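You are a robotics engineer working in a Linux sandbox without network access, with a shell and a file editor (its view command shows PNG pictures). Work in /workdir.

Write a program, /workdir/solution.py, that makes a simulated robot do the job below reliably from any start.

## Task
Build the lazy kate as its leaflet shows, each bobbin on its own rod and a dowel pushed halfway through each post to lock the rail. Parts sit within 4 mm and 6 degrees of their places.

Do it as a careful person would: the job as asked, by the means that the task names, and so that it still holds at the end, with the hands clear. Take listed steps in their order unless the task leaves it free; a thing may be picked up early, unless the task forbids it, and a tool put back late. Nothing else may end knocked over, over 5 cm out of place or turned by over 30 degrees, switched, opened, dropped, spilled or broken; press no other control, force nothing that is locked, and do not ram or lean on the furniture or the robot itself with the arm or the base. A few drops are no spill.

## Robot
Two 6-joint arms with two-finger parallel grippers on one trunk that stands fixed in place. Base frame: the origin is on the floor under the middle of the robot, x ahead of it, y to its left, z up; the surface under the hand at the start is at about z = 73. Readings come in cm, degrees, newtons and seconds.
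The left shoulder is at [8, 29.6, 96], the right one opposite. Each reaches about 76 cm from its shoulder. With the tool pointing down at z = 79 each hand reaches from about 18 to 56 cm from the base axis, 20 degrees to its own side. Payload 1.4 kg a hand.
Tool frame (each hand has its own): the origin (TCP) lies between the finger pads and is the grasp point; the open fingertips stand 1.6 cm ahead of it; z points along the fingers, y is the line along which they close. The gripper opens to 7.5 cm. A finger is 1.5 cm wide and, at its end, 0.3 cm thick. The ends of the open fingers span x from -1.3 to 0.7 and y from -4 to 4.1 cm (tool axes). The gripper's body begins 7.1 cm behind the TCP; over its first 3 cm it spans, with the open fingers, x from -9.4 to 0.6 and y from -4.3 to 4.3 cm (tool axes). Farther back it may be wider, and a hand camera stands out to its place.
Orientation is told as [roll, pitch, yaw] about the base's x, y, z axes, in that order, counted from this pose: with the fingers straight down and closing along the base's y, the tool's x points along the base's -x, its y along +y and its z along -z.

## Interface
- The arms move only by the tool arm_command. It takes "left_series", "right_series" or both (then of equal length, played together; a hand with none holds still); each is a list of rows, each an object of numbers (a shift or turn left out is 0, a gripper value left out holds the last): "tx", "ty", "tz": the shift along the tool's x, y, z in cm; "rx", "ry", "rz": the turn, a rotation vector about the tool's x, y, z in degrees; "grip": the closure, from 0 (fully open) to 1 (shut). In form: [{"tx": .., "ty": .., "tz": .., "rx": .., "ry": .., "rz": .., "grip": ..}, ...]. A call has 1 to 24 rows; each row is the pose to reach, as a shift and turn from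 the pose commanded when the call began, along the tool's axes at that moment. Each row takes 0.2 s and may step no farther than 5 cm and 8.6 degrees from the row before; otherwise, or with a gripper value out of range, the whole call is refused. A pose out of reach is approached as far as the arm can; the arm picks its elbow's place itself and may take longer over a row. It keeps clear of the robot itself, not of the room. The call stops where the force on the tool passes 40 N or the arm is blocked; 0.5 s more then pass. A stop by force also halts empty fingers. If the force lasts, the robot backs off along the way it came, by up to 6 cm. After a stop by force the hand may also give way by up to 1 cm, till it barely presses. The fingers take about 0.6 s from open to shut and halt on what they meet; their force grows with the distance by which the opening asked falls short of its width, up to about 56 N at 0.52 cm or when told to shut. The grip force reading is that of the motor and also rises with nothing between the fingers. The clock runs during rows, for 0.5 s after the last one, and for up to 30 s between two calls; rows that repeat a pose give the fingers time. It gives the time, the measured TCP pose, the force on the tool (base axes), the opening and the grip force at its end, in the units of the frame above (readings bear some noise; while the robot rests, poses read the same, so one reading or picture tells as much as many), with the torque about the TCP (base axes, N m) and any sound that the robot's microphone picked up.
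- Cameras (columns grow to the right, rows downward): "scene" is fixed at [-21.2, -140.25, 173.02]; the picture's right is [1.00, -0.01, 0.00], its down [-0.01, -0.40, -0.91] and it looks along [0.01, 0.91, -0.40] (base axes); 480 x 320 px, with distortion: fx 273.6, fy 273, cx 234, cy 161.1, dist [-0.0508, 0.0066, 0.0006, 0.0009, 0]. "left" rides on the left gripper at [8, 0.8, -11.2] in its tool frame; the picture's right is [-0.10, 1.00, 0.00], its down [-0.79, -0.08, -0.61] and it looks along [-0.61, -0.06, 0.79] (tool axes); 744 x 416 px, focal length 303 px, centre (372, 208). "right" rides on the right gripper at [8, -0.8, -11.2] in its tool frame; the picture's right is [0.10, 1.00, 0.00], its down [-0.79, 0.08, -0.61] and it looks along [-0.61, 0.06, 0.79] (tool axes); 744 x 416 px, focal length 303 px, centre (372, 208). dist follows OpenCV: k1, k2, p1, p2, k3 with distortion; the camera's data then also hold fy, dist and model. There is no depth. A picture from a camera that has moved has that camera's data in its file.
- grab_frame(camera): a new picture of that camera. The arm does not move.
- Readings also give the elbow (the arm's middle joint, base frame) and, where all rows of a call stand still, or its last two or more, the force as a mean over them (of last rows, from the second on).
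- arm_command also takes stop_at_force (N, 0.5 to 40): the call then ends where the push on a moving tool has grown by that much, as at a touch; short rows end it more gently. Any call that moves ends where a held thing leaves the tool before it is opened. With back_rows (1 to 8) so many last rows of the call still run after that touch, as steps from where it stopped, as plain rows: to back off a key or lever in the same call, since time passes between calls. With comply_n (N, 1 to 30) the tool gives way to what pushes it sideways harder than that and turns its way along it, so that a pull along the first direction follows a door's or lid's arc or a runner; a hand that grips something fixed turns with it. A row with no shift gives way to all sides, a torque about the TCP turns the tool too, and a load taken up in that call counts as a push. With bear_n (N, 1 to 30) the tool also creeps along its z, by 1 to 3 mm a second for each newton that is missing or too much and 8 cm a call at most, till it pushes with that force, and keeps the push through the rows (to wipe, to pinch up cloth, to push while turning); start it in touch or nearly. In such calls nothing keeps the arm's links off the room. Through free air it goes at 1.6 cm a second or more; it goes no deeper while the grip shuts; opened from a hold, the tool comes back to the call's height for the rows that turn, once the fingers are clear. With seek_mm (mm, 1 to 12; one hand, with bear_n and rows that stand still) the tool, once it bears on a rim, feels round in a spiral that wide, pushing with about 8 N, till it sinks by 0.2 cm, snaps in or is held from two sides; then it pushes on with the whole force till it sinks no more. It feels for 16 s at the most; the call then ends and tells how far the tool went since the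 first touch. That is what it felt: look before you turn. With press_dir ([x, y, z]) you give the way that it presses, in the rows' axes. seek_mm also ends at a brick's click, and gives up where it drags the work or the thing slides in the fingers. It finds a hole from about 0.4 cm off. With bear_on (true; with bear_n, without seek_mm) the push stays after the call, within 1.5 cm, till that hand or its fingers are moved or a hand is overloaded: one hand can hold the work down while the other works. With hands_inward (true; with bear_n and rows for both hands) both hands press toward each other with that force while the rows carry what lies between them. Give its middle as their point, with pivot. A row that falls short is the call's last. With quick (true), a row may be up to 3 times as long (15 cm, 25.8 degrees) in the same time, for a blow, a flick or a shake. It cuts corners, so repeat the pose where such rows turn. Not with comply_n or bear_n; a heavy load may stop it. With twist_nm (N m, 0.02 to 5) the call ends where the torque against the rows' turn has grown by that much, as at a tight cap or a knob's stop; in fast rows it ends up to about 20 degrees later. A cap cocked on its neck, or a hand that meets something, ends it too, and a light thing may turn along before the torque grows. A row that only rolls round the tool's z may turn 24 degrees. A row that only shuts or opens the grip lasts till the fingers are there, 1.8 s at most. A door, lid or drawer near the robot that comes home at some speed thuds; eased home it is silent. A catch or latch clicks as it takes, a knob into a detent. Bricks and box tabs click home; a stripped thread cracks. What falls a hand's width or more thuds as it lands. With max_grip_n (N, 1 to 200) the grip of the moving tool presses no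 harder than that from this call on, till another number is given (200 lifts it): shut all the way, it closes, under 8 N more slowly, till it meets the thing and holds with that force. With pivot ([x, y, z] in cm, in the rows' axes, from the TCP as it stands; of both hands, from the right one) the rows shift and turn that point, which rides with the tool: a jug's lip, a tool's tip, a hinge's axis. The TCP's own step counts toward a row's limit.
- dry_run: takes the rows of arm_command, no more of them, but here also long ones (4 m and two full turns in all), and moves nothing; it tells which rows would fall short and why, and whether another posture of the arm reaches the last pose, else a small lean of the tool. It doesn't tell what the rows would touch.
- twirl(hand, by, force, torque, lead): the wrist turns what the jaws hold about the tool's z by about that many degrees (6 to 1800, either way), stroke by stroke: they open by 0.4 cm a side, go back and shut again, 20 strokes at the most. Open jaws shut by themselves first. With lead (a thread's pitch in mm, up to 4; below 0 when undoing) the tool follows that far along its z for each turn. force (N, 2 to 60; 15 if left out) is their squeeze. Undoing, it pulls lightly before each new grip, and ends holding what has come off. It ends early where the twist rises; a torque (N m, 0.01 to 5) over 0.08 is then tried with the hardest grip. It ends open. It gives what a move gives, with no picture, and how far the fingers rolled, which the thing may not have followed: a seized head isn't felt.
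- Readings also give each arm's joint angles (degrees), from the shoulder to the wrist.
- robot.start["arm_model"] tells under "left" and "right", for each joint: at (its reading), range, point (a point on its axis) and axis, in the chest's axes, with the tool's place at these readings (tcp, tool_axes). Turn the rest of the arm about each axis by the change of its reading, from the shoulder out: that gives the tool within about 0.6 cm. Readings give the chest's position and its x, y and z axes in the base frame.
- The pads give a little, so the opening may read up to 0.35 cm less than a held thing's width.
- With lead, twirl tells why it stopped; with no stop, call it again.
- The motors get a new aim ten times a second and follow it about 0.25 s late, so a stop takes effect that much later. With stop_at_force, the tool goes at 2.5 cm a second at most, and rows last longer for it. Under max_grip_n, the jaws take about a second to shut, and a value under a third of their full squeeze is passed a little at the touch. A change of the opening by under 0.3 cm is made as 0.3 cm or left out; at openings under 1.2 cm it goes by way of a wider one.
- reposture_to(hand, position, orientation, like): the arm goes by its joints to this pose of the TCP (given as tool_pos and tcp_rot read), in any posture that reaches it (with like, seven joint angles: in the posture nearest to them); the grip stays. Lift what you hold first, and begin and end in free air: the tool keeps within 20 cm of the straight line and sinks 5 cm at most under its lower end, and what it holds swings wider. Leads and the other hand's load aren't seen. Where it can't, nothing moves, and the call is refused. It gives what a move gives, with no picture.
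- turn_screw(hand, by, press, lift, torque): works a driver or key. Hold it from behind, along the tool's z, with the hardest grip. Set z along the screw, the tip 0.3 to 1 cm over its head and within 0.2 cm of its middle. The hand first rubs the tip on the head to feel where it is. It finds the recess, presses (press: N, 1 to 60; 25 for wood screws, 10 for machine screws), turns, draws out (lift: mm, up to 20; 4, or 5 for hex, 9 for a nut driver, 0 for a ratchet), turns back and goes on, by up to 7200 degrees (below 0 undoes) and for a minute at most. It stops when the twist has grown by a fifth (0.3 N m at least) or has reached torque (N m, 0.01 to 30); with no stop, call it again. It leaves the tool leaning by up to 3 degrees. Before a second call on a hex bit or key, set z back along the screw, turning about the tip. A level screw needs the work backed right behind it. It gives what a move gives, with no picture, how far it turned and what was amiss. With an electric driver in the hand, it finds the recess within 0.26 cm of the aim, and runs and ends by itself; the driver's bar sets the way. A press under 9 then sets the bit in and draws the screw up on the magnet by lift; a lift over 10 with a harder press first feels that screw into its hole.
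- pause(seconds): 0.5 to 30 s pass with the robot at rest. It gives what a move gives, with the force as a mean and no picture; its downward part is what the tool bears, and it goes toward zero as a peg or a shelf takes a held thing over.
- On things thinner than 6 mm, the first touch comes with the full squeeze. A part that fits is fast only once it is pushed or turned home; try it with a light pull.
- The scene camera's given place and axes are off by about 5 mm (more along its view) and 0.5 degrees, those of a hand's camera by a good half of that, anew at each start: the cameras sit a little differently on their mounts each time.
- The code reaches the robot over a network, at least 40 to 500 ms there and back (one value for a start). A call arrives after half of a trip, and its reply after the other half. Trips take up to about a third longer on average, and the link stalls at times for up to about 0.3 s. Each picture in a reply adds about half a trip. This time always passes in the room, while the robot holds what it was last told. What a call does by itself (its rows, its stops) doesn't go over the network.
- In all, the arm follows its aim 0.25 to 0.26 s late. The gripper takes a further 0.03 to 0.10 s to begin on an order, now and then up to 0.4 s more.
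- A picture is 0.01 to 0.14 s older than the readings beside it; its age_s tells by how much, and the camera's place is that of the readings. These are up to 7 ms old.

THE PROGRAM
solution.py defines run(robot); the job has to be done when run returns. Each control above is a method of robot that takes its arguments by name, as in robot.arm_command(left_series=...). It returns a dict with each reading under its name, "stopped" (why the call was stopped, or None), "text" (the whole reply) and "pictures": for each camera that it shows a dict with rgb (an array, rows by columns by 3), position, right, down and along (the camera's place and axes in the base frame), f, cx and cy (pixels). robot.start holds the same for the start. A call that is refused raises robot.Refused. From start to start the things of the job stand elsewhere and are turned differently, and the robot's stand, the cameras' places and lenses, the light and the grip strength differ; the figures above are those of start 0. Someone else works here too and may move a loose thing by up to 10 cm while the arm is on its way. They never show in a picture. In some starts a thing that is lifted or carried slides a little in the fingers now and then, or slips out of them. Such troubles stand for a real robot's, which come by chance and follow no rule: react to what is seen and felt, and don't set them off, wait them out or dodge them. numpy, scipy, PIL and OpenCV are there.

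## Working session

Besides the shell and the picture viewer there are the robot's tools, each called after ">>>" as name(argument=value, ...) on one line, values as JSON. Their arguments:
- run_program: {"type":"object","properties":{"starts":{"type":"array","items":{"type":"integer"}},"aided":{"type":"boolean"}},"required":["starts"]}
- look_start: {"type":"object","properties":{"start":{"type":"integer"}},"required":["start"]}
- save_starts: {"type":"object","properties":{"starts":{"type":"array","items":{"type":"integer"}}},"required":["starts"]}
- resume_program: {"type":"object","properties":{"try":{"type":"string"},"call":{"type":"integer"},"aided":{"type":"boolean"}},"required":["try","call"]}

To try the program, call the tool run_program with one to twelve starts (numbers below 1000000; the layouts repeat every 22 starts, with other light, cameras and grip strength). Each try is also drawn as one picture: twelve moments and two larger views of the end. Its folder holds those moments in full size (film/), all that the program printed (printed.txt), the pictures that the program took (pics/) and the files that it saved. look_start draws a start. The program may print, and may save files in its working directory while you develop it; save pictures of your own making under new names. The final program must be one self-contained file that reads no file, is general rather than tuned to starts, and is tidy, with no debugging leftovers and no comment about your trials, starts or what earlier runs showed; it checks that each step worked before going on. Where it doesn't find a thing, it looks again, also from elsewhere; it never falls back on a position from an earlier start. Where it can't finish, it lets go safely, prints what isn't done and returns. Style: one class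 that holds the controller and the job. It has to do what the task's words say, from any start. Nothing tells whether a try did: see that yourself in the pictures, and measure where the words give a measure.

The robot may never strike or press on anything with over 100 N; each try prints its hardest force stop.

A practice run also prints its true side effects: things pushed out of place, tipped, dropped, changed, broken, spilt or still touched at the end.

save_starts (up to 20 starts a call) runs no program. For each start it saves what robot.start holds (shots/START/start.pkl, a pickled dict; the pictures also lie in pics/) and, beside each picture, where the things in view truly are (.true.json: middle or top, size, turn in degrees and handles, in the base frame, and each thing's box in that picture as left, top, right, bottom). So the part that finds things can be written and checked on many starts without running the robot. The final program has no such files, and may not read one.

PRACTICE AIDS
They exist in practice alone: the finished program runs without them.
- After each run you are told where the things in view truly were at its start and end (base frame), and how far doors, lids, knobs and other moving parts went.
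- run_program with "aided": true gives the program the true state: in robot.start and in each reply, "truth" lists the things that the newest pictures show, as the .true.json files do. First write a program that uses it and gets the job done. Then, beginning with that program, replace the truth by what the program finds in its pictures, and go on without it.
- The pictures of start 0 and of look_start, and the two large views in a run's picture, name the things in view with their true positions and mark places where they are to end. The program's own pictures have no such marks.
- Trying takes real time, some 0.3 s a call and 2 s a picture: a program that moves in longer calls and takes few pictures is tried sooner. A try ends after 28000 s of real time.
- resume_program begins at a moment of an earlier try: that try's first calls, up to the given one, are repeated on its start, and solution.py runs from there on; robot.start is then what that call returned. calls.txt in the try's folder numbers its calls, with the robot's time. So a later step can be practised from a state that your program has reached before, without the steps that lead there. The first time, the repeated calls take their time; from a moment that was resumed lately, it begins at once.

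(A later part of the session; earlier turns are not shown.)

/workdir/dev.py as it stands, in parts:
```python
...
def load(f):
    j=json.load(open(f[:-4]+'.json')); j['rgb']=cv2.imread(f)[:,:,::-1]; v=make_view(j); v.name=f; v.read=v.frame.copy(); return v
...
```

View /workdir/v/m.png

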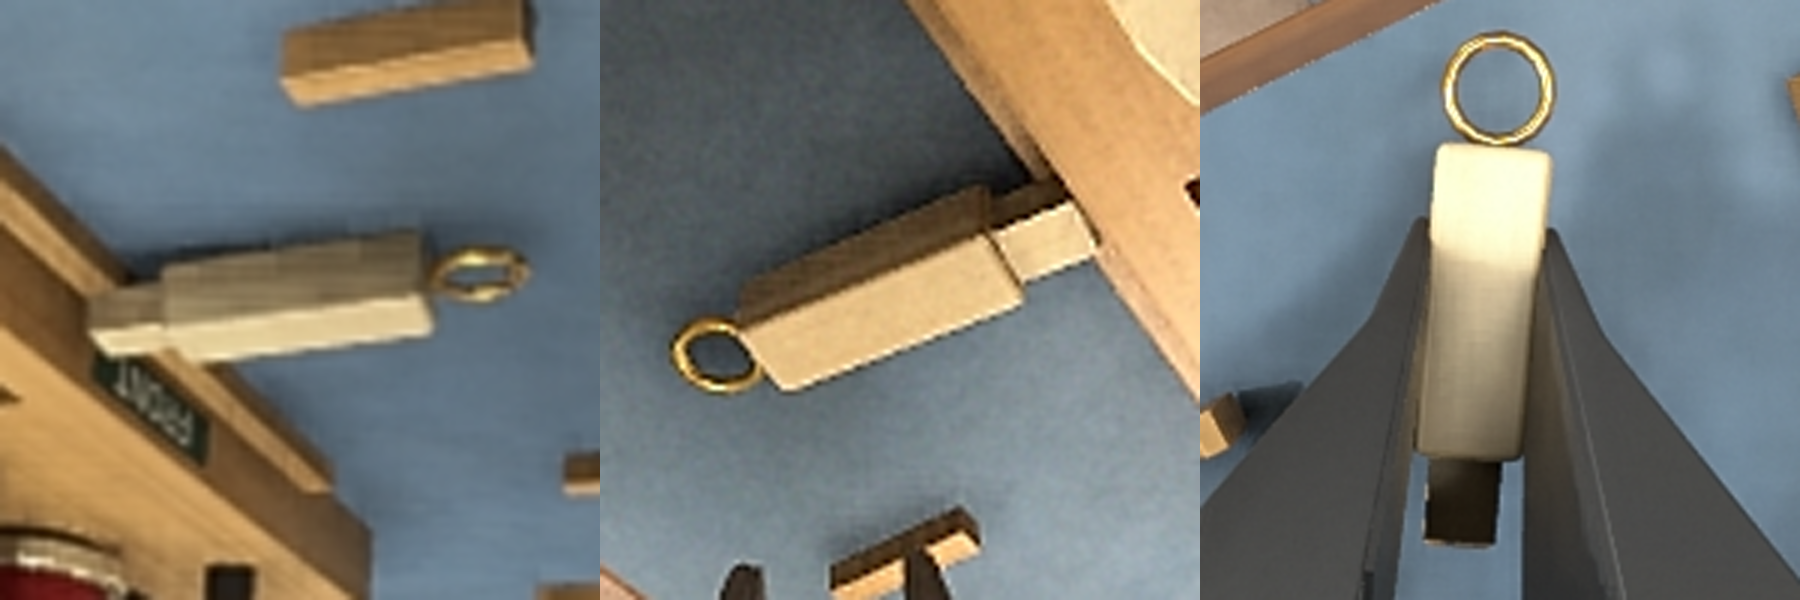

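```bash
cd /workdir && grep "detect guide\|pin guide" runs/037_start110/notes.txt | head -30 | cut -c1-160; grep -h "pin blue" runs/037_start11[25]/notes.txt | head -12 | cut -c1-160;  python ov.py 037_start110 1131 1133; cp v/m.png v/a.png; python ov.py 037_start112 467 469; cp v/m.png v/b.png;  python ov.py 037_start115 512 514; python -c "
import cv2,numpy as np
cv2.imwrite('v/m.png',np.vstack([cv2.imread(f'v/{x}.png') for x in 'abm']))"
```

```text
[1131] detect guide  0.23 22 -8.6 False True [  9.5  -36.65   4.38] [ 0.29 -0.02 -0.64]
[1131] detect guide  0.79 24 4.5 True True [ -6.51 -12.41   0.71] [0.05 0.   4.17]
[1131] detect guide  0.79 24 4.5 True True [ -6.49 -12.39   0.7 ] [ 0.08 -0.02  4.87]
[1131] detect guide  0.79 24 4.5 True True [ -6.51 -12.41   0.71] [0.05 0.   4.17]
[1131] detect guide  0.48 23 -3.5 True True [ -6.36 -12.48   0.9 ] [-0.45  0.09  2.35]
[1131] detect guide  0.62 26 -0.2 True True [ -6.53 -12.17   0.91] [0.37 0.09 1.31]
[1131] detect guide  0.5 26 -2.8 True True [ -6.44 -12.2    0.9 ] [ 0.14 -0.03  0.98]
[1131] detect guide  0.58 26 -1.4 True True [ -6.56 -12.19   0.91] [ 0.4   0.33 10.74]
[1131] detect guide tilted 0.81 31 0.1 True True [ -8.49 -11.84   2.43] [-3.34 -1.01  3.34]
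[1131] detect guide tilted 0.71 31 -2.9 True True [ -8.36 -11.83   2.48] [0.23 0.34 3.83]
[1131] detect guide tilted 0.81 31 0.1 True True [ -8.49 -11.84   2.43] [-3.34 -1.01  3.34]
[1133] pin guide False 44 7 [(0.88, 33), (0.83, 47)] [ -8.36 -12.1    1.74] [0.91 0.18 0.36]
[469] pin blue bobbin True 149 156 [(0.95, 119), (0.93, 130)] [12.9  -9.04  2.66] [-0.99 -0.17  0.  ]
[475] pin blue bobbin True 127 127 [(0.77, 105), (0.95, 132)] [12.89 -9.04  2.69] [-0.99 -0.17 -0.  ]
[482] pin blue bobbin True 112 124 [(0.75, 105), (0.88, 130)] [12.89 -9.06  2.68] [-0.98 -0.19  0.01]
[490] pin blue bobbin True 123 121 [(0.78, 104), (0.93, 138)] [12.89 -9.04  2.68] [-0.99 -0.17  0.  ]
[499] pin blue bobbin True 114 126 [(0.79, 106), (0.91, 128)] [12.89 -9.06  2.67] [-0.98 -0.18  0.01]
[514] pin blue bobbin True 141 138 [(0.84, 105), (0.97, 124)] [ 11.94 -12.84   2.69] [ 0.93 -0.36  0.  ]
[521] pin blue bobbin True 122 127 [(0.99, 81), (0.89, 123)] [ 11.95 -12.82   2.68] [ 0.93 -0.36 -0.  ]
[527] pin blue bobbin True 91 102 [(0.93, 61), (0.77, 132)] [ 11.98 -12.81   2.68] [ 0.93 -0.36 -0.  ]
[531] pin blue bobbin True 92 99 [(0.93, 61), (0.8, 132)] [ 11.97 -12.81   2.68] [ 0.93 -0.36 -0.  ]
[535] pin blue bobbin True 90 100 [(0.85, 59), (0.81, 132)] [ 11.96 -12.8    2.67] [ 0.93 -0.36 -0.  ]
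```

View /workdir/v/m.png

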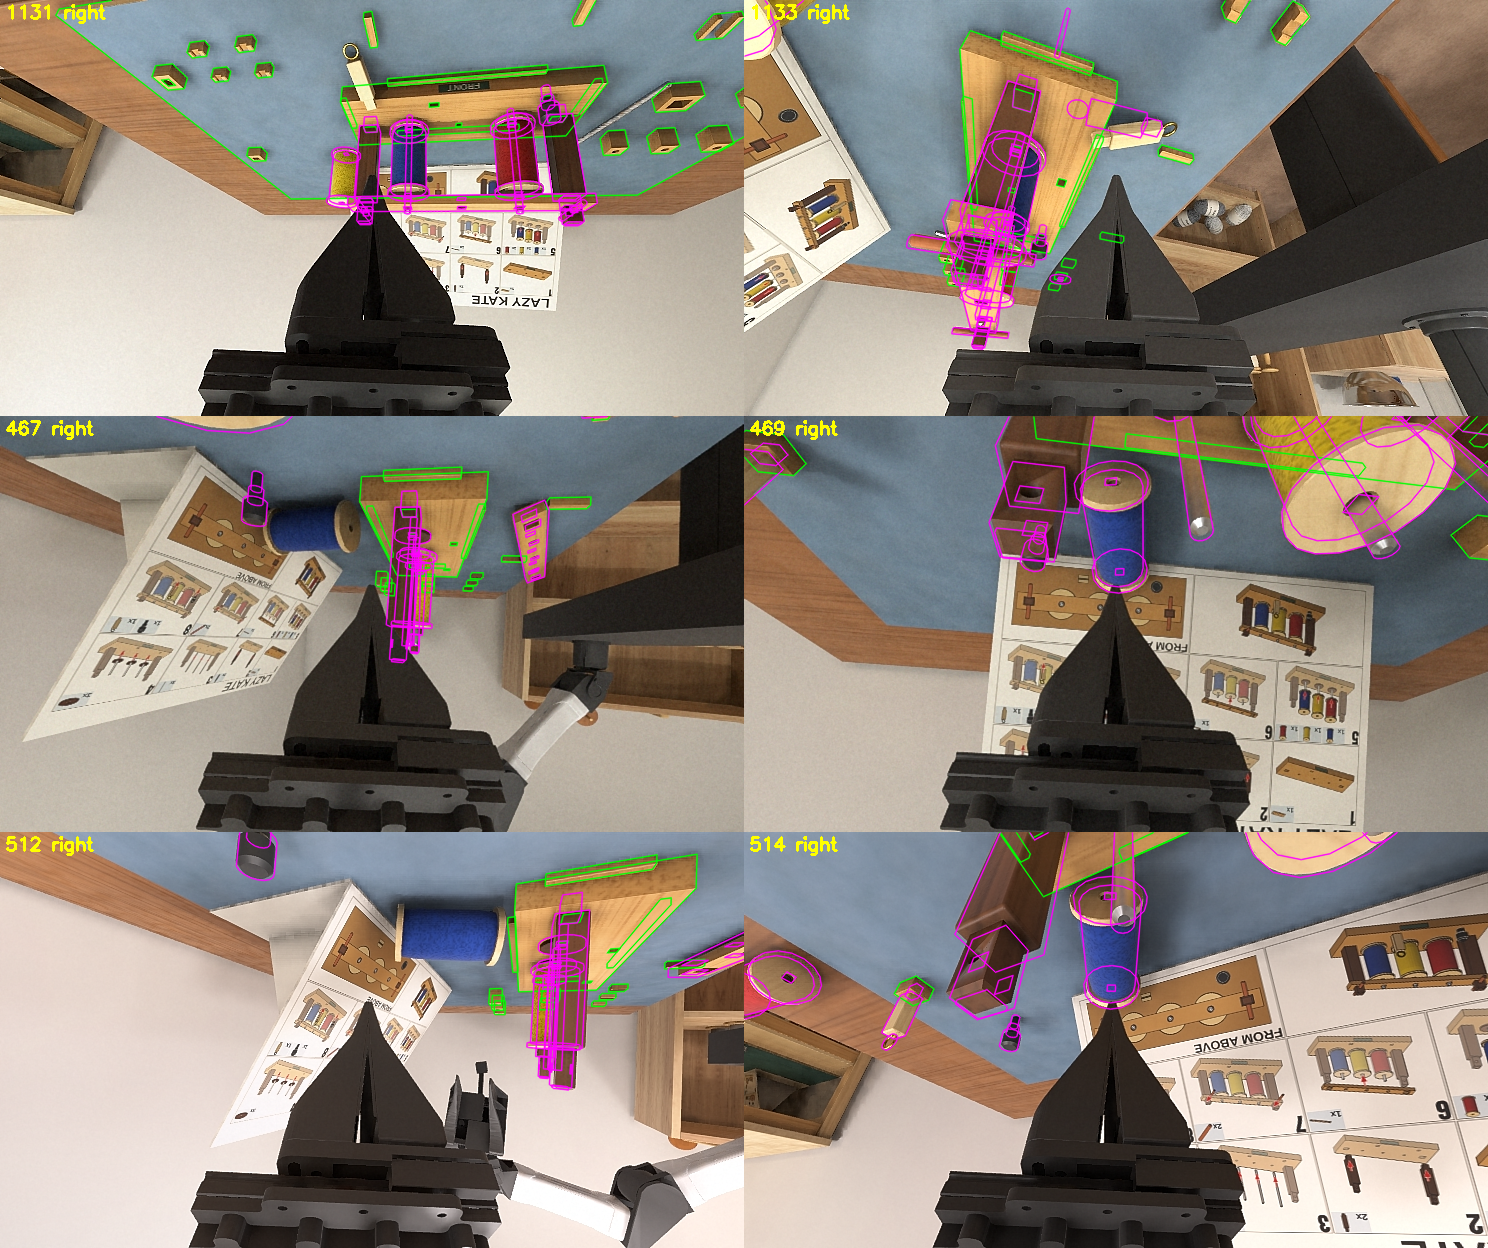

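```bash
cd /workdir && grep "pin rod\|PLAN rod" runs/037_start105/notes.txt | sed -n 5,16p | cut -c1-140; grep "pin rod\|PLAN rod" runs/037_start110/notes.txt | sed -n 3,16p | cut -c1-140;grep "pin washer" runs/037_start106/notes.txt | head -5 | cut -c1-140; python - <<'E'
import pickle
for s,lo,hi in ((105,160,262),(110,130,192),(106,269,283),(116,316,358)):
    S=pickle.load(open(f'runs/037_start{s}/states.pkl','rb')); print(s,[x['n'] for x in S if lo<x['n']<hi])
E
```

```text
[150] PLAN rod left 9.8 grip [0. 0. 7.] toolz [ 0.74  0.2  -0.64] drop 0.0 stop None
[159] PLAN rod left 4.4 grip [0.28 0.06 7.01] toolz [ 0.73  0.21 -0.65] drop 0.0 stop None
[184] pin rod True 33 34 [(0.63, 51), (0.5, 80)] [29.8  20.78  0.45] [-1. -0. -0.]
[188] pin rod False -2 -7 [(0.68, 38), (0.09, 70)] [ 4.1  14.55  3.76] [-0.27 -0.96  0.1 ]
[194] pin rod False 3 -2 [(0.38, 52), (0.29, 38)] [2.9  4.56 8.72] [ 0.53 -0.67  0.52]
[204] pin rod True -8 -4 [(0.69, 16), (0.0, 36)] [19.33 14.82  2.33] [-0.91 -0.42  0.  ]
[215] pin rod False -1 -2 [(0.67, 43), (0.0, 60)] [17.29  4.6   0.79] [ 0.99 -0.1   0.1 ]
[223] pin rod False 0 0 [(0.0, 0), (0.0, 0)] [ 16.23 -12.15 -10.17] [ 0.54 -0.65  0.53]
[229] pin rod False 50 -21 [(0.55, 95), (0.89, 27)] [ -0.71 -42.81  -0.53] [-1.  0. -0.]
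[237] pin rod True 30 31 [(0.62, 39), (0.51, 88)] [ 30.02 -20.8    0.37] [-1.    0.01  0.  ]
[255] pin rod False 80 39 [(0.69, 59), (0.93, 89)] [ -3.96 -43.25  -0.23] [-1. -0.  0.]
[255] PLAN rod right 7.0 grip [ 0.7  -1.21 10.12] toolz [ 0.08  0.2  -0.98] drop None stop [[ -0.87   0.5   -0.  ]
[120] PLAN rod left 10.4 grip [0. 0. 7.] toolz [ 0.62  0.17 -0.77] drop 0.0 stop None
[129] PLAN rod left 5.1 grip [0.08 0.02 6.99] toolz [ 0.62  0.17 -0.77] drop 0.0 stop None
[138] pin rod False 55 -45 [(0.78, 58), (0.7, 66)] [10.03 37.    8.32] [ 0. -0.  1.]
[142] pin rod False 60 -69 [(0.85, 81), (0.53, 66)] [10.01 37.    8.37] [ 0. -0.  1.]
[143] pin rod True 18 16 [(0.84, 32), (0.0, 0)] [28.82 61.96 -0.53] [-1.  0. -0.]
[147] pin rod False -3 -9 [(0.77, 13), (0.0, 41)] [17.45  5.96  0.49] [ 0.84 -0.55 -0.03]
[149] pin rod False 33 8 [(0.61, 36), (0.56, 75)] [ 6.35 -4.63  2.54] [-0.01 -0.99 -0.11]
[151] pin rod False 4 -22 [(0.8, 20), (0.07, 30)] [ 3.54 36.5   0.52] [-0.15 -0.69  0.7 ]
[155] pin rod False 0 0 [(0.0, 0), (0.0, 0)] [ 3.74 -4.73 -7.38] [-0.55 -0.58  0.6 ]
[159] pin rod False 0 0 [(0.0, 0), (0.0, 0)] [14.47 29.43 -3.55] [-0.38 -0.87  0.31]
[161] pin rod False 4 -1 [(0.82, 33), (0.04, 69)] [13.94  6.68  0.22] [ 0.7  -0.71  0.01]
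[170] pin rod False -3 -4 [(0.94, 31), (0.0, 76)] [10.06 22.02  0.28] [-0.21 -0.98 -0.02]
[176] pin rod False -4 -9 [(0.91, 34), (0.0, 85)] [13.13 -0.59  0.35] [ 0.37 -0.93 -0.02]
[178] pin rod False 4 -4 [(0.76, 41), (0.02, 55)] [ 9.36 14.11  1.78] [-0.6  -0.74 -0.3 ]
[279] pin washer True 45 44 [(0.86, 29), (0.83, 53)] [2.18 9.28 2.63] [0. 0. 1.]
[287] pin washer True 54 55 [(0.95, 39), (0.8, 55)] [2.1  9.26 2.73] [0. 0. 1.]
[309] pin washer True 58 56 [(0.86, 42), (0.82, 51)] [2.2  9.28 2.63] [ 0. -0.  1.]
105 [166, 168, 170, 172, 174, 176, 178, 180, 182, 184, 186, 188, 190, 192, 194, 196, 198, 200, 202, 204, 206, 209, 211, 213, 215, 217, 219, 221, 223, 225, 227, 229, 231, 233, 235, 237, 239, 241, 243, 245, 247, 249, 251, 253, 255, 258, 260]
110 [136, 138, 140, 142, 143, 145, 147, 149, 151, 153, 155, 157, 159, 161, 163, 165, 167, 169, 170, 172, 174, 176, 178, 180, 184, 186, 188, 190]
106 [275, 277, 279, 280, 281]
116 [322, 324, 326, 328, 330, 332, 334, 336, 338, 340, 342, 344, 346, 348, 350, 352, 354, 356]
```

```bash
cd /workdir && ls && wc -l src/*.py && cat fin.py && cat mk.py
```

```text
ba.py
base0.py
bears.py
big.py
cams.pkl
cases.pkl
crop.py
dbg.py
dev.py
ed.py
fin.py
final_029.py
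final_030.py
final_034.py
inj.py
inj_stop.py
kin0.py
lg
lib0.py
mk.py
mkcases.py
mont.py
off.py
offlib.py
ov.py
p1.py
pics
rep.py
res.py
rough.py
runs
seeks.py
sheet.py
shots
show.py
show2.py
solution.py
src
src_022
src_023
src_024
src_025
src_026
src_027
src_028
src_029
src_029pre
src_030
src_034
start0
t1.py
t10.py
t11.py
t12.py
t13.py
t14.py
t15.py
t16.py
t17.py
t18.py
t19.py
t2.py
t20.py
t21.py
t22.py
t23.py
t24.py
t25.py
t26.py
t27.py
t28.py
t29.py
t3.py
t30.py
t31.py
t32.py
t33.py
t34.py
t35.py
t36.py
t37.py
t38.py
t39.py
t4.py
t40.py
t41.py
t42.py
t43.py
t44.py
t45.py
t46.py
t47.py
t48.py
t49.py
t5.py
t50.py
t51.py
t52.py
t53.py
t54.py
t55.py
t56.py
t57.py
t58.py
t59.py
t6.py
t60.py
t7.py
t8.py
t9.py
tab.py
v
x1.py
x10.py
x2.py
x3.py
x4.py
x5.py
x6.py
x7.py
x8.py
x9.py
xlib.py
xlib2.py
    73 src/a_geom.py
    96 src/b_model.py
   344 src/c_vision.py
   288 src/d_arm.py
   144 src/e_errors.py
   437 src/e_parts.py
   198 src/f_ctrl.py
   324 src/g_see.py
   232 src/h_grasp.py
   272 src/i_job.py
  2408 total
import glob,re
src=''.join(open(f).read() for f in sorted(glob.glob('/workdir/src/[a-y]_*.py')))
src=src.replace("            if self.unknown:\n                self.find_kit()\n","            self.find_kit()\n")
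src=''.join(l for l in src.splitlines(True) if not re.match(r'\s*self\.(note|trace)\(',l))
src=src.rstrip('\n')+'\n\n\ndef run(robot):\n    LazyKate(robot).build()\n'
compile(src,'s','exec'); assert 'note(' not in src and 'truth' not in src
open('/workdir/solution.py','w').write(src)
import glob,sys
src=''.join(open(f).read() for f in sorted(glob.glob('/workdir/src/[a-y]_*.py')))
out=src+'\n'+open('/workdir/dbg.py').read()+'\n'+''.join(open(f).read() for f in sys.argv[1:])
compile(out,'s','exec')
open('/workdir/solution.py','w').write(out)
```

```bash
cd /workdir && cat src/i_job.py
```

```text
    # ------------------------------------------------------------ joining

    def watch(self, part, plan):
        """Puts the other hand's camera where it sees the joint from the side while the part goes in."""
        arm, tools = plan.arm, passage(part, plan)
        joints = joints_for(arm, np.array(tools + [tools[-1] @ pose((0, 0, -5))]))
        way, mouths = part.seat[:3, 2], meeting_points(part, part.depth)
        rises = (0.1, 1, 3) if part.hosts[0] is self.base or part.through else (0.3, 2, -2, -4, -6)
        points = [mouth + way * rise for mouth in mouths for rise in rises]
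        square = crossing(way, mouths.mean(0) - (tools[0] @ arm.camera)[:3, 3])
        blockers, avoid = (arm_balls(arm, joints, arm.gap + 1, load).reshape(-1, 4) for load in (None, load_balls(arm)))
        place = self.vantage(self.other(arm), points, (22, 26, 31, 36),
                             lambda rays: square(rays) + unlike(part.shun[-2:])(rays),
                             [part] + without(part.hosts, [self.base]), blockers, avoid)
        if place:
            self.travel(place.arm, place.tool)

    def sight_hosts(self, part, views, steady=False):
        """Corrects the poses of a part's hosts. steady tells that nothing has touched them since they were surveyed."""
        off = misfit(part)
        touching = off.height < part.depth + 0.3 and off.aside < 3
        for host in part.hosts:
            if host is self.base:
                self.sight(host, views)
                continue
            if steady:
                spread = host.doubt + wobble(host.middle, 0.01, 0.05 * host.lean)
                fit = self.fit_resting(host, views, host.frame, host.frame, spread)
                self.note('steady', host.name, round(fit.share, 2), fit.count, twist_between(host.frame, fit.frame, carry(host.frame, host.length * Z)))
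                if verdict(fit):
                    host.frame = fit.frame
                if verdict(fit) is not False:
                    continue
            if touching or host.lean > 1 or self.sight(host, views) is False:
                self.sight(host, views, wobble(host.middle, 0.05, (2.5, 2.5, 0.5)))

    def survey(self, part):
        """Views a part's hosts from more and more sides, until it is sure where their mouths are."""
        for arm in self.arms:
            if arm.part:
                self.park(arm)
        for host in part.hosts:
            host.doubt = host.spread
        points = [carry(host.frame, share * host.length * Z) for host in part.hosts for share in (0.45, 0.75, 1)]
        views = [self.look(arm) for arm in self.arms]
        while True:
            self.audit(part.hosts, views)
            self.sight_hosts(part, views)
            doubt = mouth_doubt(part)
            self.note('SURVEY', len(views), doubt, self.truth(part.hosts[0]))
            if np.linalg.norm(doubt) < 0.035 or len(views) > 5:
                return
            view = self.view_of(points, (20, 25, 31), crossing(part.seat[:3, 2], doubt), part.hosts)
            if view is None or any(np.linalg.norm((view.frame - other.frame)[:3, 3]) < 3 for other in views):
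                return
            views.append(view)

    def observe(self, arm, jolt=1.0, steady=False):
        """Updates the held part and its hosts by both cameras."""
        views = [self.look(arm), self.look(self.other(arm))]
        self.check_hold(arm, views, jolt)
        self.sight_hosts(arm.part, views, steady)
        self.note('OFF', vars(misfit(arm.part)), self.truth(arm.part), '| host', self.truth(arm.part.hosts[0]), 'doubt', mouth_doubt(arm.part))

    def enter(self, part, plan, stir):
        """Lines the held part up with its hosts and starts it in, circling by stir. Each attempt is watched anew.

        On the rim of a hole in the base, it is first only pushed, for feeling round within the hole drags the board.
        A host that may stay leaning after a miss has to be surveyed anew, so there is only one attempt.
        """
        arm, aim = plan.arm, partial(aim_tool, part, plan)
        way, in_base = -part.seat[:3, 2], part.hosts[0] is self.base
        for attempt in range(3 if part.hosts[0].lean < 1 else 1):
            self.watch(part, plan)
            self.observe(arm, 1.0, not attempt)
            self.approach(arm, aim(part.depth + 1.8), way, stop_at_force=15)
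            self.observe(arm, 0.5, not attempt)
            for _ in range(5):
                self.approach(arm, aim(part.depth + 0.55), way, stop_at_force=15)
                self.observe(arm, 0.2, not attempt)
                error = cross(aim(part.depth + 0.55)[:3, 3] - arm.tool[:3, 3], way)
                self.note('ERR', error)
                if np.linalg.norm(error) < 0.12:
                    break
            self.approach(arm, aim(part.depth), way, 1.0, max(stir, 0.2 * (attempt > 0)), stop_at_force=12)
            self.observe(arm)
            for feeling in ({}, {'seek_mm': 4}):
                if in_base and not is_entered(part) and (attempt == 2 or not is_beside(part)):
                    self.bear(arm, way, 9, **feeling)
                    self.observe(arm)
            if is_caught(part):
                part.shun.clear()
                return
            part.shun.append(unit(part.frame[:3, 3] - self.other(arm).view.frame[:3, 3]))
            self.slide(arm, aim(part.depth + part.hover), 0.4, stop_at_force=20)
        raise RuntimeError(f'the {part.name} does not go in')

    def push_home(self, part, plan):
        """Slides the held part on to where it is let go. If it does not get deep enough to stand, it is drawn out.

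        Where it sticks askew, more force would only wedge it, so it is straightened first.
        """
        arm, aim, drop = plan.arm, partial(aim_tool, part, plan), plan.drop
        way, step = -part.seat[:3, 2], 0.6 if part.depth > 5 else 0.3
        for attempt in range(5):
            if attempt and misfit(part).angle > 3:
                self.slide(arm, aim(misfit(part).height + 0.1), 0.2, stop_at_force=20)
                self.observe(arm)
            if attempt % 2 and not drop and misfit(part).angle < 3:
                self.bear(arm, way, 12)
            else:
                self.slide(arm, aim(drop or -0.15), step, 0.2 * (attempt > 1), stop_at_force=12)
            self.observe(arm)
            if not is_caught(part):
                break
            enough = part.depth - 1 if attempt == 4 else drop + 1 if drop else 0.17 + 0.12 * attempt
            if misfit(part).height < enough or host_lean(part) > 4.5:
                return
        self.slide(arm, aim(part.depth + part.hover), 0.4, stop_at_force=20)
        raise RuntimeError(f'the {part.name} hangs on its way in')

    def push_through(self, part, plan):
        """Slides the held part on through its host. It is straightened first and kept circling, lest it jam."""
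        arm, seat = plan.arm, aim_for(part, 0)
        for attempt in range(5):
            for height, stir in ((misfit(part).height, 0.0), (plan.drop, 0.12 + 0.03 * attempt)):
                self.slide(arm, seat @ pose(height * Z) @ plan.twin @ inverse(arm.hold), 0.3, stir, stop_at_force=12)
                self.observe(arm)
                if host_lean(part) < 1.5:
                    seat = aim_for(part, 0)
            tolerance = 0.5 if plan.drop else 0.11 + 0.02 * attempt
            if abs(misfit(part).height - plan.drop) < tolerance and host_lean(part) < 2:
                return

    def sight_seated(self, part, views):
        """Looks for a part all along its way in, but first where it was let go and on its seat. Gives the best fit."""
        last, way = part.frame, part.seat[:3, 2]
        along = np.outer(np.r_[way, 0, 0, 0], np.r_[way, 0, 0, 0])
        spread = wobble(part.seat[:3, :3] @ part.middle, 0.1, 1.5) + spread_of(0.12, 1) + 0.2 * along
        fits = []
        for frame in (last, aim_for(part, 0)):
            part.frame = frame
            start = scan_body(views, part, self.scene, carry(frame, part.middle), spread_of(0.25, 2) + 0.8 * along)
            fits.append(self.fit_resting(part, views, frame if start is None else start, frame, spread))
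        best = max(fits, key=support_of)
        part.frame = best.frame
        frames = [shifted(best.frame, way * (height - misfit(part).height))
                  for height in np.arange(-2.4 * part.through, part.depth, 0.6)]
        other = self.fit_any(part, views, frames, spread)
        self.note('seated', part.name, [(round(fit.share, 2), fit.count, round(float(way @ (fit.frame - part.seat)[:3, 3]), 2)) for fit in fits + [other]])
        if support_of(other) > 1.15 * support_of(best) + 3:
            best = other
        part.found = bool(verdict(best))
        part.frame = part.rest = best.frame if part.found else last
        part.spread, part.doubt = spread, best.spread
        return best

    def confirm(self, part):
        """Finds where a part that was let go has come to rest, from more sides if need be. Tells whether it is home.

        A part that has no stop is always measured from the side as well.
        """
        views, way, shun = [self.look(arm) for arm in self.arms], part.seat[:3, 2], []
        while True:
            sure = is_clear(self.sight_seated(part, views)) and way @ part.doubt[:3, :3] @ way < 0.15 ** 2
            measure = part.through and abs(misfit(part).height) < 0.6
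            if sure and (shun or not measure) or len(shun) > 3:
                break
            shun += [unit(part.seat[:3, 3] - view.frame[:3, 3]) for view in views]
            merit = broadside(way) if sure else novelty(shun)
            view = self.view_of(extremes(part), (18, 22, 27, 33), merit, [part])
            if view is None:
                break
            views = views * part.found + [view]
        self.sight_hosts(part, views)
        self.note('CONFIRM', part.name, part.found, vars(misfit(part)), self.truth(part), 'axial %.2f' % np.sqrt(way @ part.doubt[:3, :3] @ way))
        return part.found and is_home(part)

    def recheck(self, part):
        """Takes a part that was seated for unseated unless it is seen to be home still."""
        part.seated = False
        if self.confirm(part):
            settle(part)

    def audit(self, parts, views):
        """Makes sure that the seated ones among some parts have not been knocked from their places."""
        for part in parts:
            if part.seated and is_absent(self.fit_resting(part, views, part.frame, part.rest, part.spread)):
                self.note('AUDIT', part.name)
                self.recheck(part)
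                if not part.seated:
                    raise RuntimeError(f'the {part.name} has come out again')

    def join(self, part, plan, stir):
        """Puts the held part on its seat, or as near as this grip allows, and lets go. Tells whether it is home."""
        arm, tools = plan.arm, passage(part, plan)
        self.make_way(arm, tools, arm.gap + 1)
        if not is_entered(part):
            self.travel(arm, tools[0])
        elif not is_caught(part):
            self.slide(arm, tools[0], 0.4, stop_at_force=20)
        if is_entered(part):
            self.watch(part, plan)
        else:
            self.enter(part, plan, stir)
        if part.through:
            self.push_through(part, plan)
        else:
            self.push_home(part, plan)
        self.let_go(arm)
        part.loose = False
        if plan.drop and not part.through:
            part.frame = aim_for(part, 0) @ plan.twin
        return self.confirm(part)

    # ------------------------------------------------------------ the job

    def install(self, part):
        """Makes one attempt to bring a part home, from wherever it is now. After many in vain, it is gripped anew."""
        for arm in self.arms:
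            if arm.part and (arm.part is not part or part.attempts % 6 == 0):
                self.put_away(arm)
        self.search()
        if not is_entered(part) and part.hosts[0] is not self.base:
            self.survey(part)
        home = is_home(part) and all(arm.part is not part for arm in self.arms)
        if not home and not self.join(part, self.fetch(part), 0.2 * (part.through or part.attempts > 2)):
            raise RuntimeError(f'the {part.name} does not sit right')
        settle(part)
        self.audit(without(self.parts, [part]), [arm.view for arm in self.arms])

    def assemble(self):
        """Fits the parts in the leaflet's order, and goes back to any that has come out again."""
        while self.unseated:
            part = self.unseated[0]
            part.attempts += 1
            self.note('STEP' if part.attempts == 1 else 'AGAIN', part.name, self.save(part) if part.attempts == 1 else '')
            try:
                self.install(part)
            except RuntimeError as error:
                self.note('TROUBLE', error)
                if part.attempts > 15:
                    raise

    def leave(self):
        """Sets down what is still held and takes both hands away."""
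        for attempt in range(4):
            for arm in sorted(self.arms, key=lambda arm: (not arm.part, -arm.tool[2, 3])):
                try:
                    if arm.part:
                        self.put_away(arm, attempt < 2)
                    self.park(arm)
                except RuntimeError as error:
                    print(f'The {arm.side} hand is not clear yet: {error}.')

    def build(self):
        """Follows the leaflet step by step, and then checks the parts that a hand may have brushed since."""
        try:
            if self.unknown:
                self.find_kit()
            self.assemble()
            self.note('STEP', 'inspection', self.save(None))
            for part in self.parts[-5:-1]:
                self.recheck(part)
                self.assemble()
            print('The lazy kate is built.')
        except RuntimeError as error:
            print(f'Stopped because {error}. Not fitted:', ', '.join(part.name for part in self.unseated))
        finally:
            self.leave()
```

```bash
cd /workdir && cat src/g_see.py
```

```text
    # ------------------------------------------------------------ looking

    def snap(self, arm):
        """A picture from a hand's camera, with the fingers and the other arm masked."""
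        view = make_view(self.robot.grab_frame(camera=arm.side)['pictures'][arm.side])
        follow(arm, view.frame @ inverse(arm.read_camera))
        view.arm, view.frame = arm, arm.tool @ arm.camera
        hide_fingers(view, arm.tool, arm.gap)
        other = self.other(arm)
        hide_balls(view, arm_balls(other, other.joints, other.gap))
        return view

    def look(self, arm):
        """Takes a picture and corrects the arm's errors by the base and the stands in it."""
        arm.view = self.snap(arm)
        self.anchor(arm, arm.view)
        return arm.view

    def anchor(self, arm, view):
        guess = view.frame = arm.tool @ arm.camera
        slopes = error_slopes(arm, guess[:3, 3])
        prior = 3 * slopes @ arm.spread @ slopes.T + spread_of(0.1, 0.3)
        search = np.clip(8 * np.sqrt(prior[3:, 3:].trace()), 8, 45)
        fit = fit_camera(view, [self.board, self.base], self.scene, prior, search)
        anchored = fit.share > 0.6 and fit.share * fit.count > 30
        twist = twist_between(guess, view.frame, guess[:3, 3])
        self.note('anchor', arm.side, round(fit.share, 2), fit.count, twist)
        if anchored:
            absorb(arm, slopes, twist, prior, fit.spread)
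        else:
            view.frame = guess
        return anchored

    def vantage(self, arm, points, distances, merit, skip=(), blockers=None, avoid=None):
        """A free tool pose from which the camera shows some points well, and if it can the base too, with its score.

        merit rates the lines of sight; things in skip are seen through; blockers are balls that hide the points,
        and avoid those that the arm keeps away from; both are the other arm if left out.
        """
        points = np.atleast_2d(points).astype(float)
        target = points.mean(0)
        axes = np.array([tool_axes(tilt, heading) for tilt in range(-10, 66, 15) for heading in range(-120, 121, 15)])
        spots = np.array([carry(arm.camera, unit(np.array([side, -0.3, 1])) * distance)
                          for side in (-0.45, 0, 0.45) for distance in distances])
        tools = np.tile(np.eye(4), (len(axes) * len(spots), 1, 1))
        tools[:, :3, :3] = axes.repeat(len(spots), 0)
        tools[:, :3, 3] = target - (spots @ axes.transpose(0, 2, 1)).reshape(-1, 3)
        tools = np.concatenate([arm.tool[None], tools])
        joints = joints_for(arm, tools)
        slack = joint_room(arm.linkage, joints)
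        tools, joints, slack = tools[slack > 6], joints[slack > 6], slack[slack > 6]
        cameras = tools @ arm.camera
        eyes = cameras[:, :3, 3]

        def framed(places):
            local = (places - eyes[:, None]) @ cameras[:, :3, :3]
            across, down = np.abs(local[..., 0]) / local[..., 2], local[..., 1] / local[..., 2]
            between = across < (arm.gap / 2 - 0.9) / 14
            return (local[..., 2] > 0) & (across < 1.1) & (down > -0.63) & ((down < -0.17) | between & (down < 0.25))

        seen = framed(points)
        blockers = own_balls(self.other(arm)) if blockers is None else blockers
        avoid = blockers if avoid is None else avoid
        for k, point in enumerate(points):
            rays, lengths = unit(eyes - point), np.linalg.norm(eyes - point, axis=1)
            offsets = blockers[:, :3] - point
            along = np.clip(rays @ offsets.T, 0, lengths[:, None])
            beside = np.linalg.norm(offsets, axis=1) ** 2 + along * (along - 2 * rays @ offsets.T)
            seen[:, k] &= np.all(beside > (blockers[:, 3] + 0.3) ** 2, axis=1)
            seen[:, k] &= cast(without(self.scene, skip), point, rays)[0] > lengths
        corners = np.array([(x, y, BASE_TOP) for x in (-5.6, 5.6) for y in (-15.5, -5, 5, 15.5)])
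        score = (10 * seen.mean(1) + 3 * np.sqrt(framed(corners).mean(1)) + np.minimum(slack, 15) / 15
                 - np.linalg.norm(eyes - target, axis=1) / 8
                 - np.linalg.norm((joints - arm.joints) * JOINT_LEVERS, axis=1) / 60)
        score += merit(unit(target - eyes)) - np.linalg.norm(carry(arm.foot, arm.linkage.foot) - target) / 15
        for batch in np.array_split(np.argsort(-score), len(score) // 40 + 1):
            balls = arm_balls(arm, joints[batch], arm.gap)
            good = (self.room_for(arm, joints[batch], arm.gap) > 2.5) & (ball_clearance(balls, avoid) > 5.5)
            good &= seen[batch].any(1) & (lowest(balls) > LOOSE_HEIGHT + 1)
            if good.any():
                best = batch[np.argmax(good)]
                return SimpleNamespace(arm=arm, tool=tools[best], score=score[best])
        return None

    def view_of(self, points, distances, merit, skip=()):
        """A view of some points by the free hand that can show them best. None if neither can."""
        places = [self.vantage(arm, points, distances, merit, skip) for arm in self.arms if not arm.part]
        best = max(filter(None, places), key=lambda place: place.score, default=None)
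        if best is None:
            return None
        self.travel(best.arm, best.tool)
        return self.look(best.arm)

    def find_kit(self):
        """Finds where each camera sits on its hand and where the kit lies."""
        for arm in self.arms:
            self.set_gap(arm, FULL_GAP)
        for arm, side in zip(self.arms, (1, -1)):
            self.travel(arm, pose((-17, 24 * side, 27), tool_axes(5, -25 * side)))
        for arm, side in zip(self.arms, (1, -1)):
            for x, y, z, tilt, heading in ((-17, 24, 27, 5, -25), (-20, 20, 31, 12, -10), (-14, 28, 30, 0, -45)):
                self.travel(arm, pose((x, y * side, z), tool_axes(tilt, heading * side)))
                if self.find_base(arm):
                    break
            else:
                raise RuntimeError(f'the {arm.side} camera did not find the base')
        self.unknown = []

    def find_base(self, arm):
        view = self.snap(arm)
        mount = fit_mount([view, make_view(self.robot.start['pictures'][arm.side])], [arm.gap] * 2, arm.read_camera)
        arm.camera = arm.camera if mount is None else mount
        self.note('mount', arm.side, mount is not None, twist_between(arm.read_camera, arm.camera, arm.camera[:3, 3]))
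        guess = view.frame = arm.tool @ arm.camera
        hide_fingers(view, arm.tool, arm.gap)
        best = (0.5, None)
        for shift in sorted(((x, y, 0) for x in range(-12, 13, 4) for y in range(-24, 25, 4)), key=np.linalg.norm):
            view.frame = shifted(guess, shift)
            fit = fit_camera(view, [self.board, self.base], self.scene, spread_of(3, 3), 25)
            best = max(best, (fit.share * (fit.count > 150), view.frame), key=lambda pair: pair[0])
            if best[0] > 0.68:
                break
        self.note('kit', best[0], shift)
        if best[1] is None:
            return False
        shift = BASE_TOP * Z - carry(guess @ inverse(best[1]), BASE_TOP * Z)
        for each in self.arms if arm is self.left else [arm]:
            each.foot = shifted(each.foot, shift * (1, 1, 0))
            locate(each)
        return self.anchor(arm, view)

    def fit_resting(self, part, views, frame, rest, spread):
        slopes = error_slopes(views[0].arm, carry(frame, part.middle))
        prior = spread + 0.3 * slopes @ views[0].arm.spread @ slopes.T + spread_of(0.005, 0.02)
        return fit_body(views, part, self.scene, frame, rest, prior)

    def fit_any(self, part, views, starts, spread):
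        """The best of the fits that begin at each of some poses."""
        fits = [self.fit_resting(part, views, start, start, spread) for start in starts if start is not None]
        return max(fits, key=support_of)

    def sight(self, part, views, spread=None, least=0.0):
        """Corrects the pose of a part that no hand holds. Tells whether it is there, or None if the views can't tell.

        With a spread, it is also looked for that far around. least is a share of its outline that must be found.
        """
        if spread is None:
            fit = self.fit_resting(part, views, part.frame, part.rest, part.spread)
        else:
            starts = [scan_body(views, part, self.scene, carry(part.frame, part.middle), spread), part.frame, part.rest]
            fit = max((self.fit_resting(part, views, start, part.rest, part.spread + 0.25 * spread)
                       for start in starts if start is not None), key=support_of)
        there = verdict(fit) and bool(fit.share > least)
        self.note('sight', part.name, there, round(fit.share, 2), fit.count, twist_between(part.rest, fit.frame, carry(part.rest, part.middle)))
        if there:
            part.frame, part.doubt = fit.frame, fit.spread
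        return there

    def sight_held(self, arm, view):
        """Corrects the pose of the part in a hand by that hand's own view or by the other's. Gives the fit."""
        part = arm.part
        guess, centre = part.frame, carry(part.frame, part.middle)
        slopes = error_slopes(arm, centre, float(view.arm is not arm), 1.0)
        prior = 2 * slopes @ arm.spread @ slopes.T + spread_of(0.03, 0.1)
        fit = fit_body([view], part, self.scene, guess, guess, prior)
        self.note('held', 'own' if view.arm is arm else 'witness', part.name, verdict(fit), round(fit.share, 2), fit.count, twist_between(guess, fit.frame, centre))
        if verdict(fit, 8):
            absorb(arm, slopes, twist_between(guess, fit.frame, centre), prior, fit.spread)
        return fit

    def track_held(self, arm, views, jolt=1.0):
        """Finds how the part lies in the fingers now, and tells whether that worked.

        It may have sunk or swung in them; jolt tells how much it was shaken. A sinking is only believed where it
        leaves the part clear of the base, which would hide the end that tells.
        """
        part, tool, across = arm.part, arm.tool, arm.tool[:3, 1]
        shake_hold(arm, jolt)
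        last, taken, down = part.frame, tool @ inverse(arm.grip), across * across[2] - Z
        pads, to_kit = place_balls(tool, np.array([(0, 0, 0, 0.9), (0, 0, 1, 0.6)])), np.kron(np.eye(2), tool[:3, :3])

        def fitted(frame):
            slopes = error_slopes(arm, carry(frame, part.middle), 0.0, 1.0)
            prior = slopes @ arm.spread @ slopes.T + spread_of(0.06, 0.3)
            return fit_body(views, part, self.scene, frame, frame, prior)

        def worth(fit):
            twist, as_taken = (twist_between(frame, fit.frame, tool[:3, 3]) for frame in (last, taken))
            sunk, risen = max(twist[2], as_taken[2] - 0.1) < -0.25, min(twist[2], as_taken[2]) > 1
            buried = sunk and clearance(place_balls(fit.frame, shape_balls(part.solids)), [self.base]) < 0.5
            if not verdict(fit) or buried or risen or clearance(pads, [body('', part.solids, fit.frame)]) > 0:
                return -np.inf
            oddness = min(np.linalg.norm(move[3:]) / 6 + np.linalg.norm(move[:3] - down * max(move[:3] @ down, 0)) * 4
                          for move in (twist, as_taken))
            forced = min(strain(tool, fit.frame, other) for other in (last, pinched(tool, fit.frame, arm.grip)))
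            return evidence(fit) - oddness - forced

        kept = best = fitted(last)
        wide = [(0.6, 6), (1.0, 20), (2.0, 12), (0.6, 40)], np.arange(0.4, 3.3, 0.4)
        narrow = [(0.5, 5)], (-0.3, 0.3)
        for spreads, sinkings in (wide, narrow):
            starts = [scan_body(views, part, self.scene, tool[:3, 3], to_kit @ hold_spread(*spread) @ to_kit.T)
                      for spread in spreads]
            starts += [shifted(pinched(tool, part.frame, arm.grip), down * sinking) for sinking in sinkings] + [taken]
            best = max([best] + [fitted(start) for start in starts if start is not None], key=worth)
            if worth(best) < evidence(kept) + 3 + 0.025 * kept.count:
                break
            part.frame = best.frame
        if part.frame is not last:
            self.note('SLID', twist_between(arm.hold, inverse(arm.tool) @ best.frame, np.zeros(3)), round(evidence(kept)), round(worth(best)))
            set_hold(arm, best.frame, 0.3, 3)
        fits = [self.sight_held(arm, view) for view in views]
        return any(map(verdict, fits)) or not any(map(is_absent, fits))

    def fit_loose(self, part, view, guess, spread):
        """Fits a part near a guess, and if that leaves a doubt looks for it as far around as a spread allows."""
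        fit = self.fit_resting(part, [view], guess, guess, spread)
        if is_clear(fit):
            return fit
        guessed = body(part.name, part.solids, guess)
        start = scan_body([view], guessed, without(self.scene, [part]), carry(guess, part.middle), spread)
        return fit if start is None else max(fit, self.fit_resting(part, [view], start, guess, spread), key=support_of)

    def fit_tilted(self, part, view, guess):
        """Fits a part that may lean any way. One view hardly tells its range, so it is put where it meets a thing."""
        frame = self.fit_loose(part, view, guess, TUMBLED).frame
        resting = landed(part, frame, unit(carry(frame, part.middle) - view.frame[:3, 3]), 3, self.scene)
        return self.fit_resting(part, [view], resting, resting, spread_of(0.1, 4))

    def has_room(self, part, frame):
        """Whether a part could lie at a pose, where no other part is, nor one of the strips that look like parts."""
        others = [other for other in without(self.parts, [part]) if other.found] + [body('strips', STRIPS)]
        return clearance(place_balls(frame, shape_balls(part.solids)), others) > -0.3

    def is_on_way_in(self, part, view):
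        """Looks for a part in its host, if it went missing there."""
        if part.entry is None:
            return False
        before, part.frame = (part.frame, part.rest, part.spread), part.entry
        if not verdict(self.sight_seated(part, [view])):
            part.frame, part.rest, part.spread = before
        return part.found

    def detect(self, part, view):
        """Looks for a part where it last was and anywhere else in a view. Tells whether that leaves no doubt.

        It is taken to lie level unless only a tilt, as against a stand, explains what the view shows.
        A part that a hand has been at may have fallen onto anything, so one view is not enough for it.
        """
        if self.is_on_way_in(part, view):
            return True
        best, part.found, well = 0.0, False, False
        gains, on_paper = colour_gains(view, self.scene, part.colour.replace('steel', 'silver'))
        guesses = [guess for guess in guess_poses(view, part, gains, on_paper, [self.board, self.base, self.table])
                   if self.has_room(part, guess)]
        for guess, tilted in [*product([part.rest] + guesses[:7], [False]), *product(guesses[:3], [True])]:
            if tilted and well:
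                break
            fit = self.fit_tilted(part, view, guess) if tilted else self.fit_loose(part, view, guess, LYING)
            centre = carry(guess, part.middle)
            twist = twist_between(guess, fit.frame, centre)
            score = fit.count * (fit.share - fit.bars.found)
            score -= 2 + 0.14 * fit.count if tilted else 1.5 * np.linalg.norm(twist[3:5])
            score -= 5 * sum(np.linalg.norm(centre - ghost) < 2 for ghost in part.ghosts)
            coloured = fit.bars is BARS['steel'] or match_silhouette(view, part, fit.frame, gains, 1)[0] > 8
            self.note('detect', part.name, 'tilted' * tilted, round(fit.share, 2), fit.count, round(score, 1), coloured, self.has_room(part, fit.frame), carry(fit.frame, part.middle), twist[3:])
            if verdict(fit) and coloured and score > best and self.has_room(part, fit.frame):
                best, part.frame, part.found, part.loose = score, fit.frame, True, True
                part.rest = fit.frame if tilted else twisted(guess, twist * (1, 1, 0, 0, 0, 1), centre)
                part.spread, well = 0.2 * TUMBLED if tilted else LYING, fit.share > 0.8 and fit.count > 45
        return well and not part.attempts and shows(view, extremes(part), without(self.scene, [part])).all()

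    def pin_down(self, part, views):
        """Finds the height and tilt of a part that the first of two views shows. Tells whether both agree on it."""
        scanned = scan_body(views, part, self.scene, carry(part.frame, part.middle), blind_spread(part, views[0]))
        free = self.fit_any(part, views, [part.frame, scanned], TUMBLED)
        along = [free.frame @ pose(part.axis * part.span * k / 10) for k in range(-3, 4)]
        free = self.fit_any(part, views, along, TUMBLED)
        resting = landed(part, levelled(part, free.frame), -Z, 1, self.scene)
        level = self.fit_resting(part, views, resting, resting, LEVEL)
        frame, spread = (level.frame, LEVEL) if support_of(level) > 0.85 * support_of(free) else (free.frame, PROPPED)
        fits = [self.fit_resting(part, [view], frame, frame, spread_of(0.05, 0.3)) for view in views]
        self.note('pin', part.name, spread is LEVEL, round(support_of(free)), round(support_of(level)), [(round(fit.share, 2), fit.count) for fit in fits], carry(frame, part.middle), frame[:3, 2])
        shares = [fit.share for fit in fits]
        agreed = all(map(verdict, fits)) and min(shares) > level.bars.found and np.mean(shares) > level.bars.clear
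        if not agreed or not self.has_room(part, frame):
            return False
        part.frame, part.rest, part.spread = frame, frame, spread
        return True

    def look_closer(self, part, view):
        """Views a part from nearer by and from other sides, until it is beyond doubt or proves not to be there."""
        shun = []
        while part.found and len(shun) < 3:
            shun.append(unit(carry(part.frame, part.middle) - view.frame[:3, 3]))
            merit = parallax(part.frame[:3, :3] @ part.axis, shun) if part.attempts else novelty(shun[1:])
            last, view = view, self.view_of(extremes(part), (21, 28, 37), merit, [part])
            if view is None or part.attempts and self.pin_down(part, [last, view]) or self.detect(part, view):
                return

    def search(self):
        """Looks over the table, from ever new places, until each missing part is found and has been seen whole."""
        for part in filter(is_entered, self.missing):
            part.entry = part.frame
            self.confirm(part)
        spots = np.array([(x, y, 1.5) for x in range(-18, 23, 4) for y in range(-60, 47, 4)])
        spots[:, 2] += BASE_TOP * np.all(np.abs(spots[:, :2]) < BASE[0].half[:2] + 1, axis=1)
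        looks, eyes = np.zeros(len(spots)), []
        while self.missing:
            if len(eyes) > 24:
                raise RuntimeError(f'the {self.missing[0].name} was not found')
            last = carry(self.missing[0].frame, self.missing[0].middle)
            cost = np.linalg.norm((spots - last)[:, :2], axis=1) + 35 * looks
            first = spots[np.argmin(cost)]
            near = (np.linalg.norm(spots - first, axis=1) < 16) & (cost < cost.min() + 20)
            view = self.view_of(spots[near], (30, 37, 44), novelty([unit(first - eye) for eye in eyes[-5:]]))
            looks += 0.4 * near
            eyes.append(first + 30 * Z if view is None else view.frame[:3, 3])
            if view is None:
                continue
            looks += 0.8 * shows(view, spots, self.scene)
            for part in [part for part in self.missing if not self.detect(part, view)]:
                self.look_closer(part, view)
```

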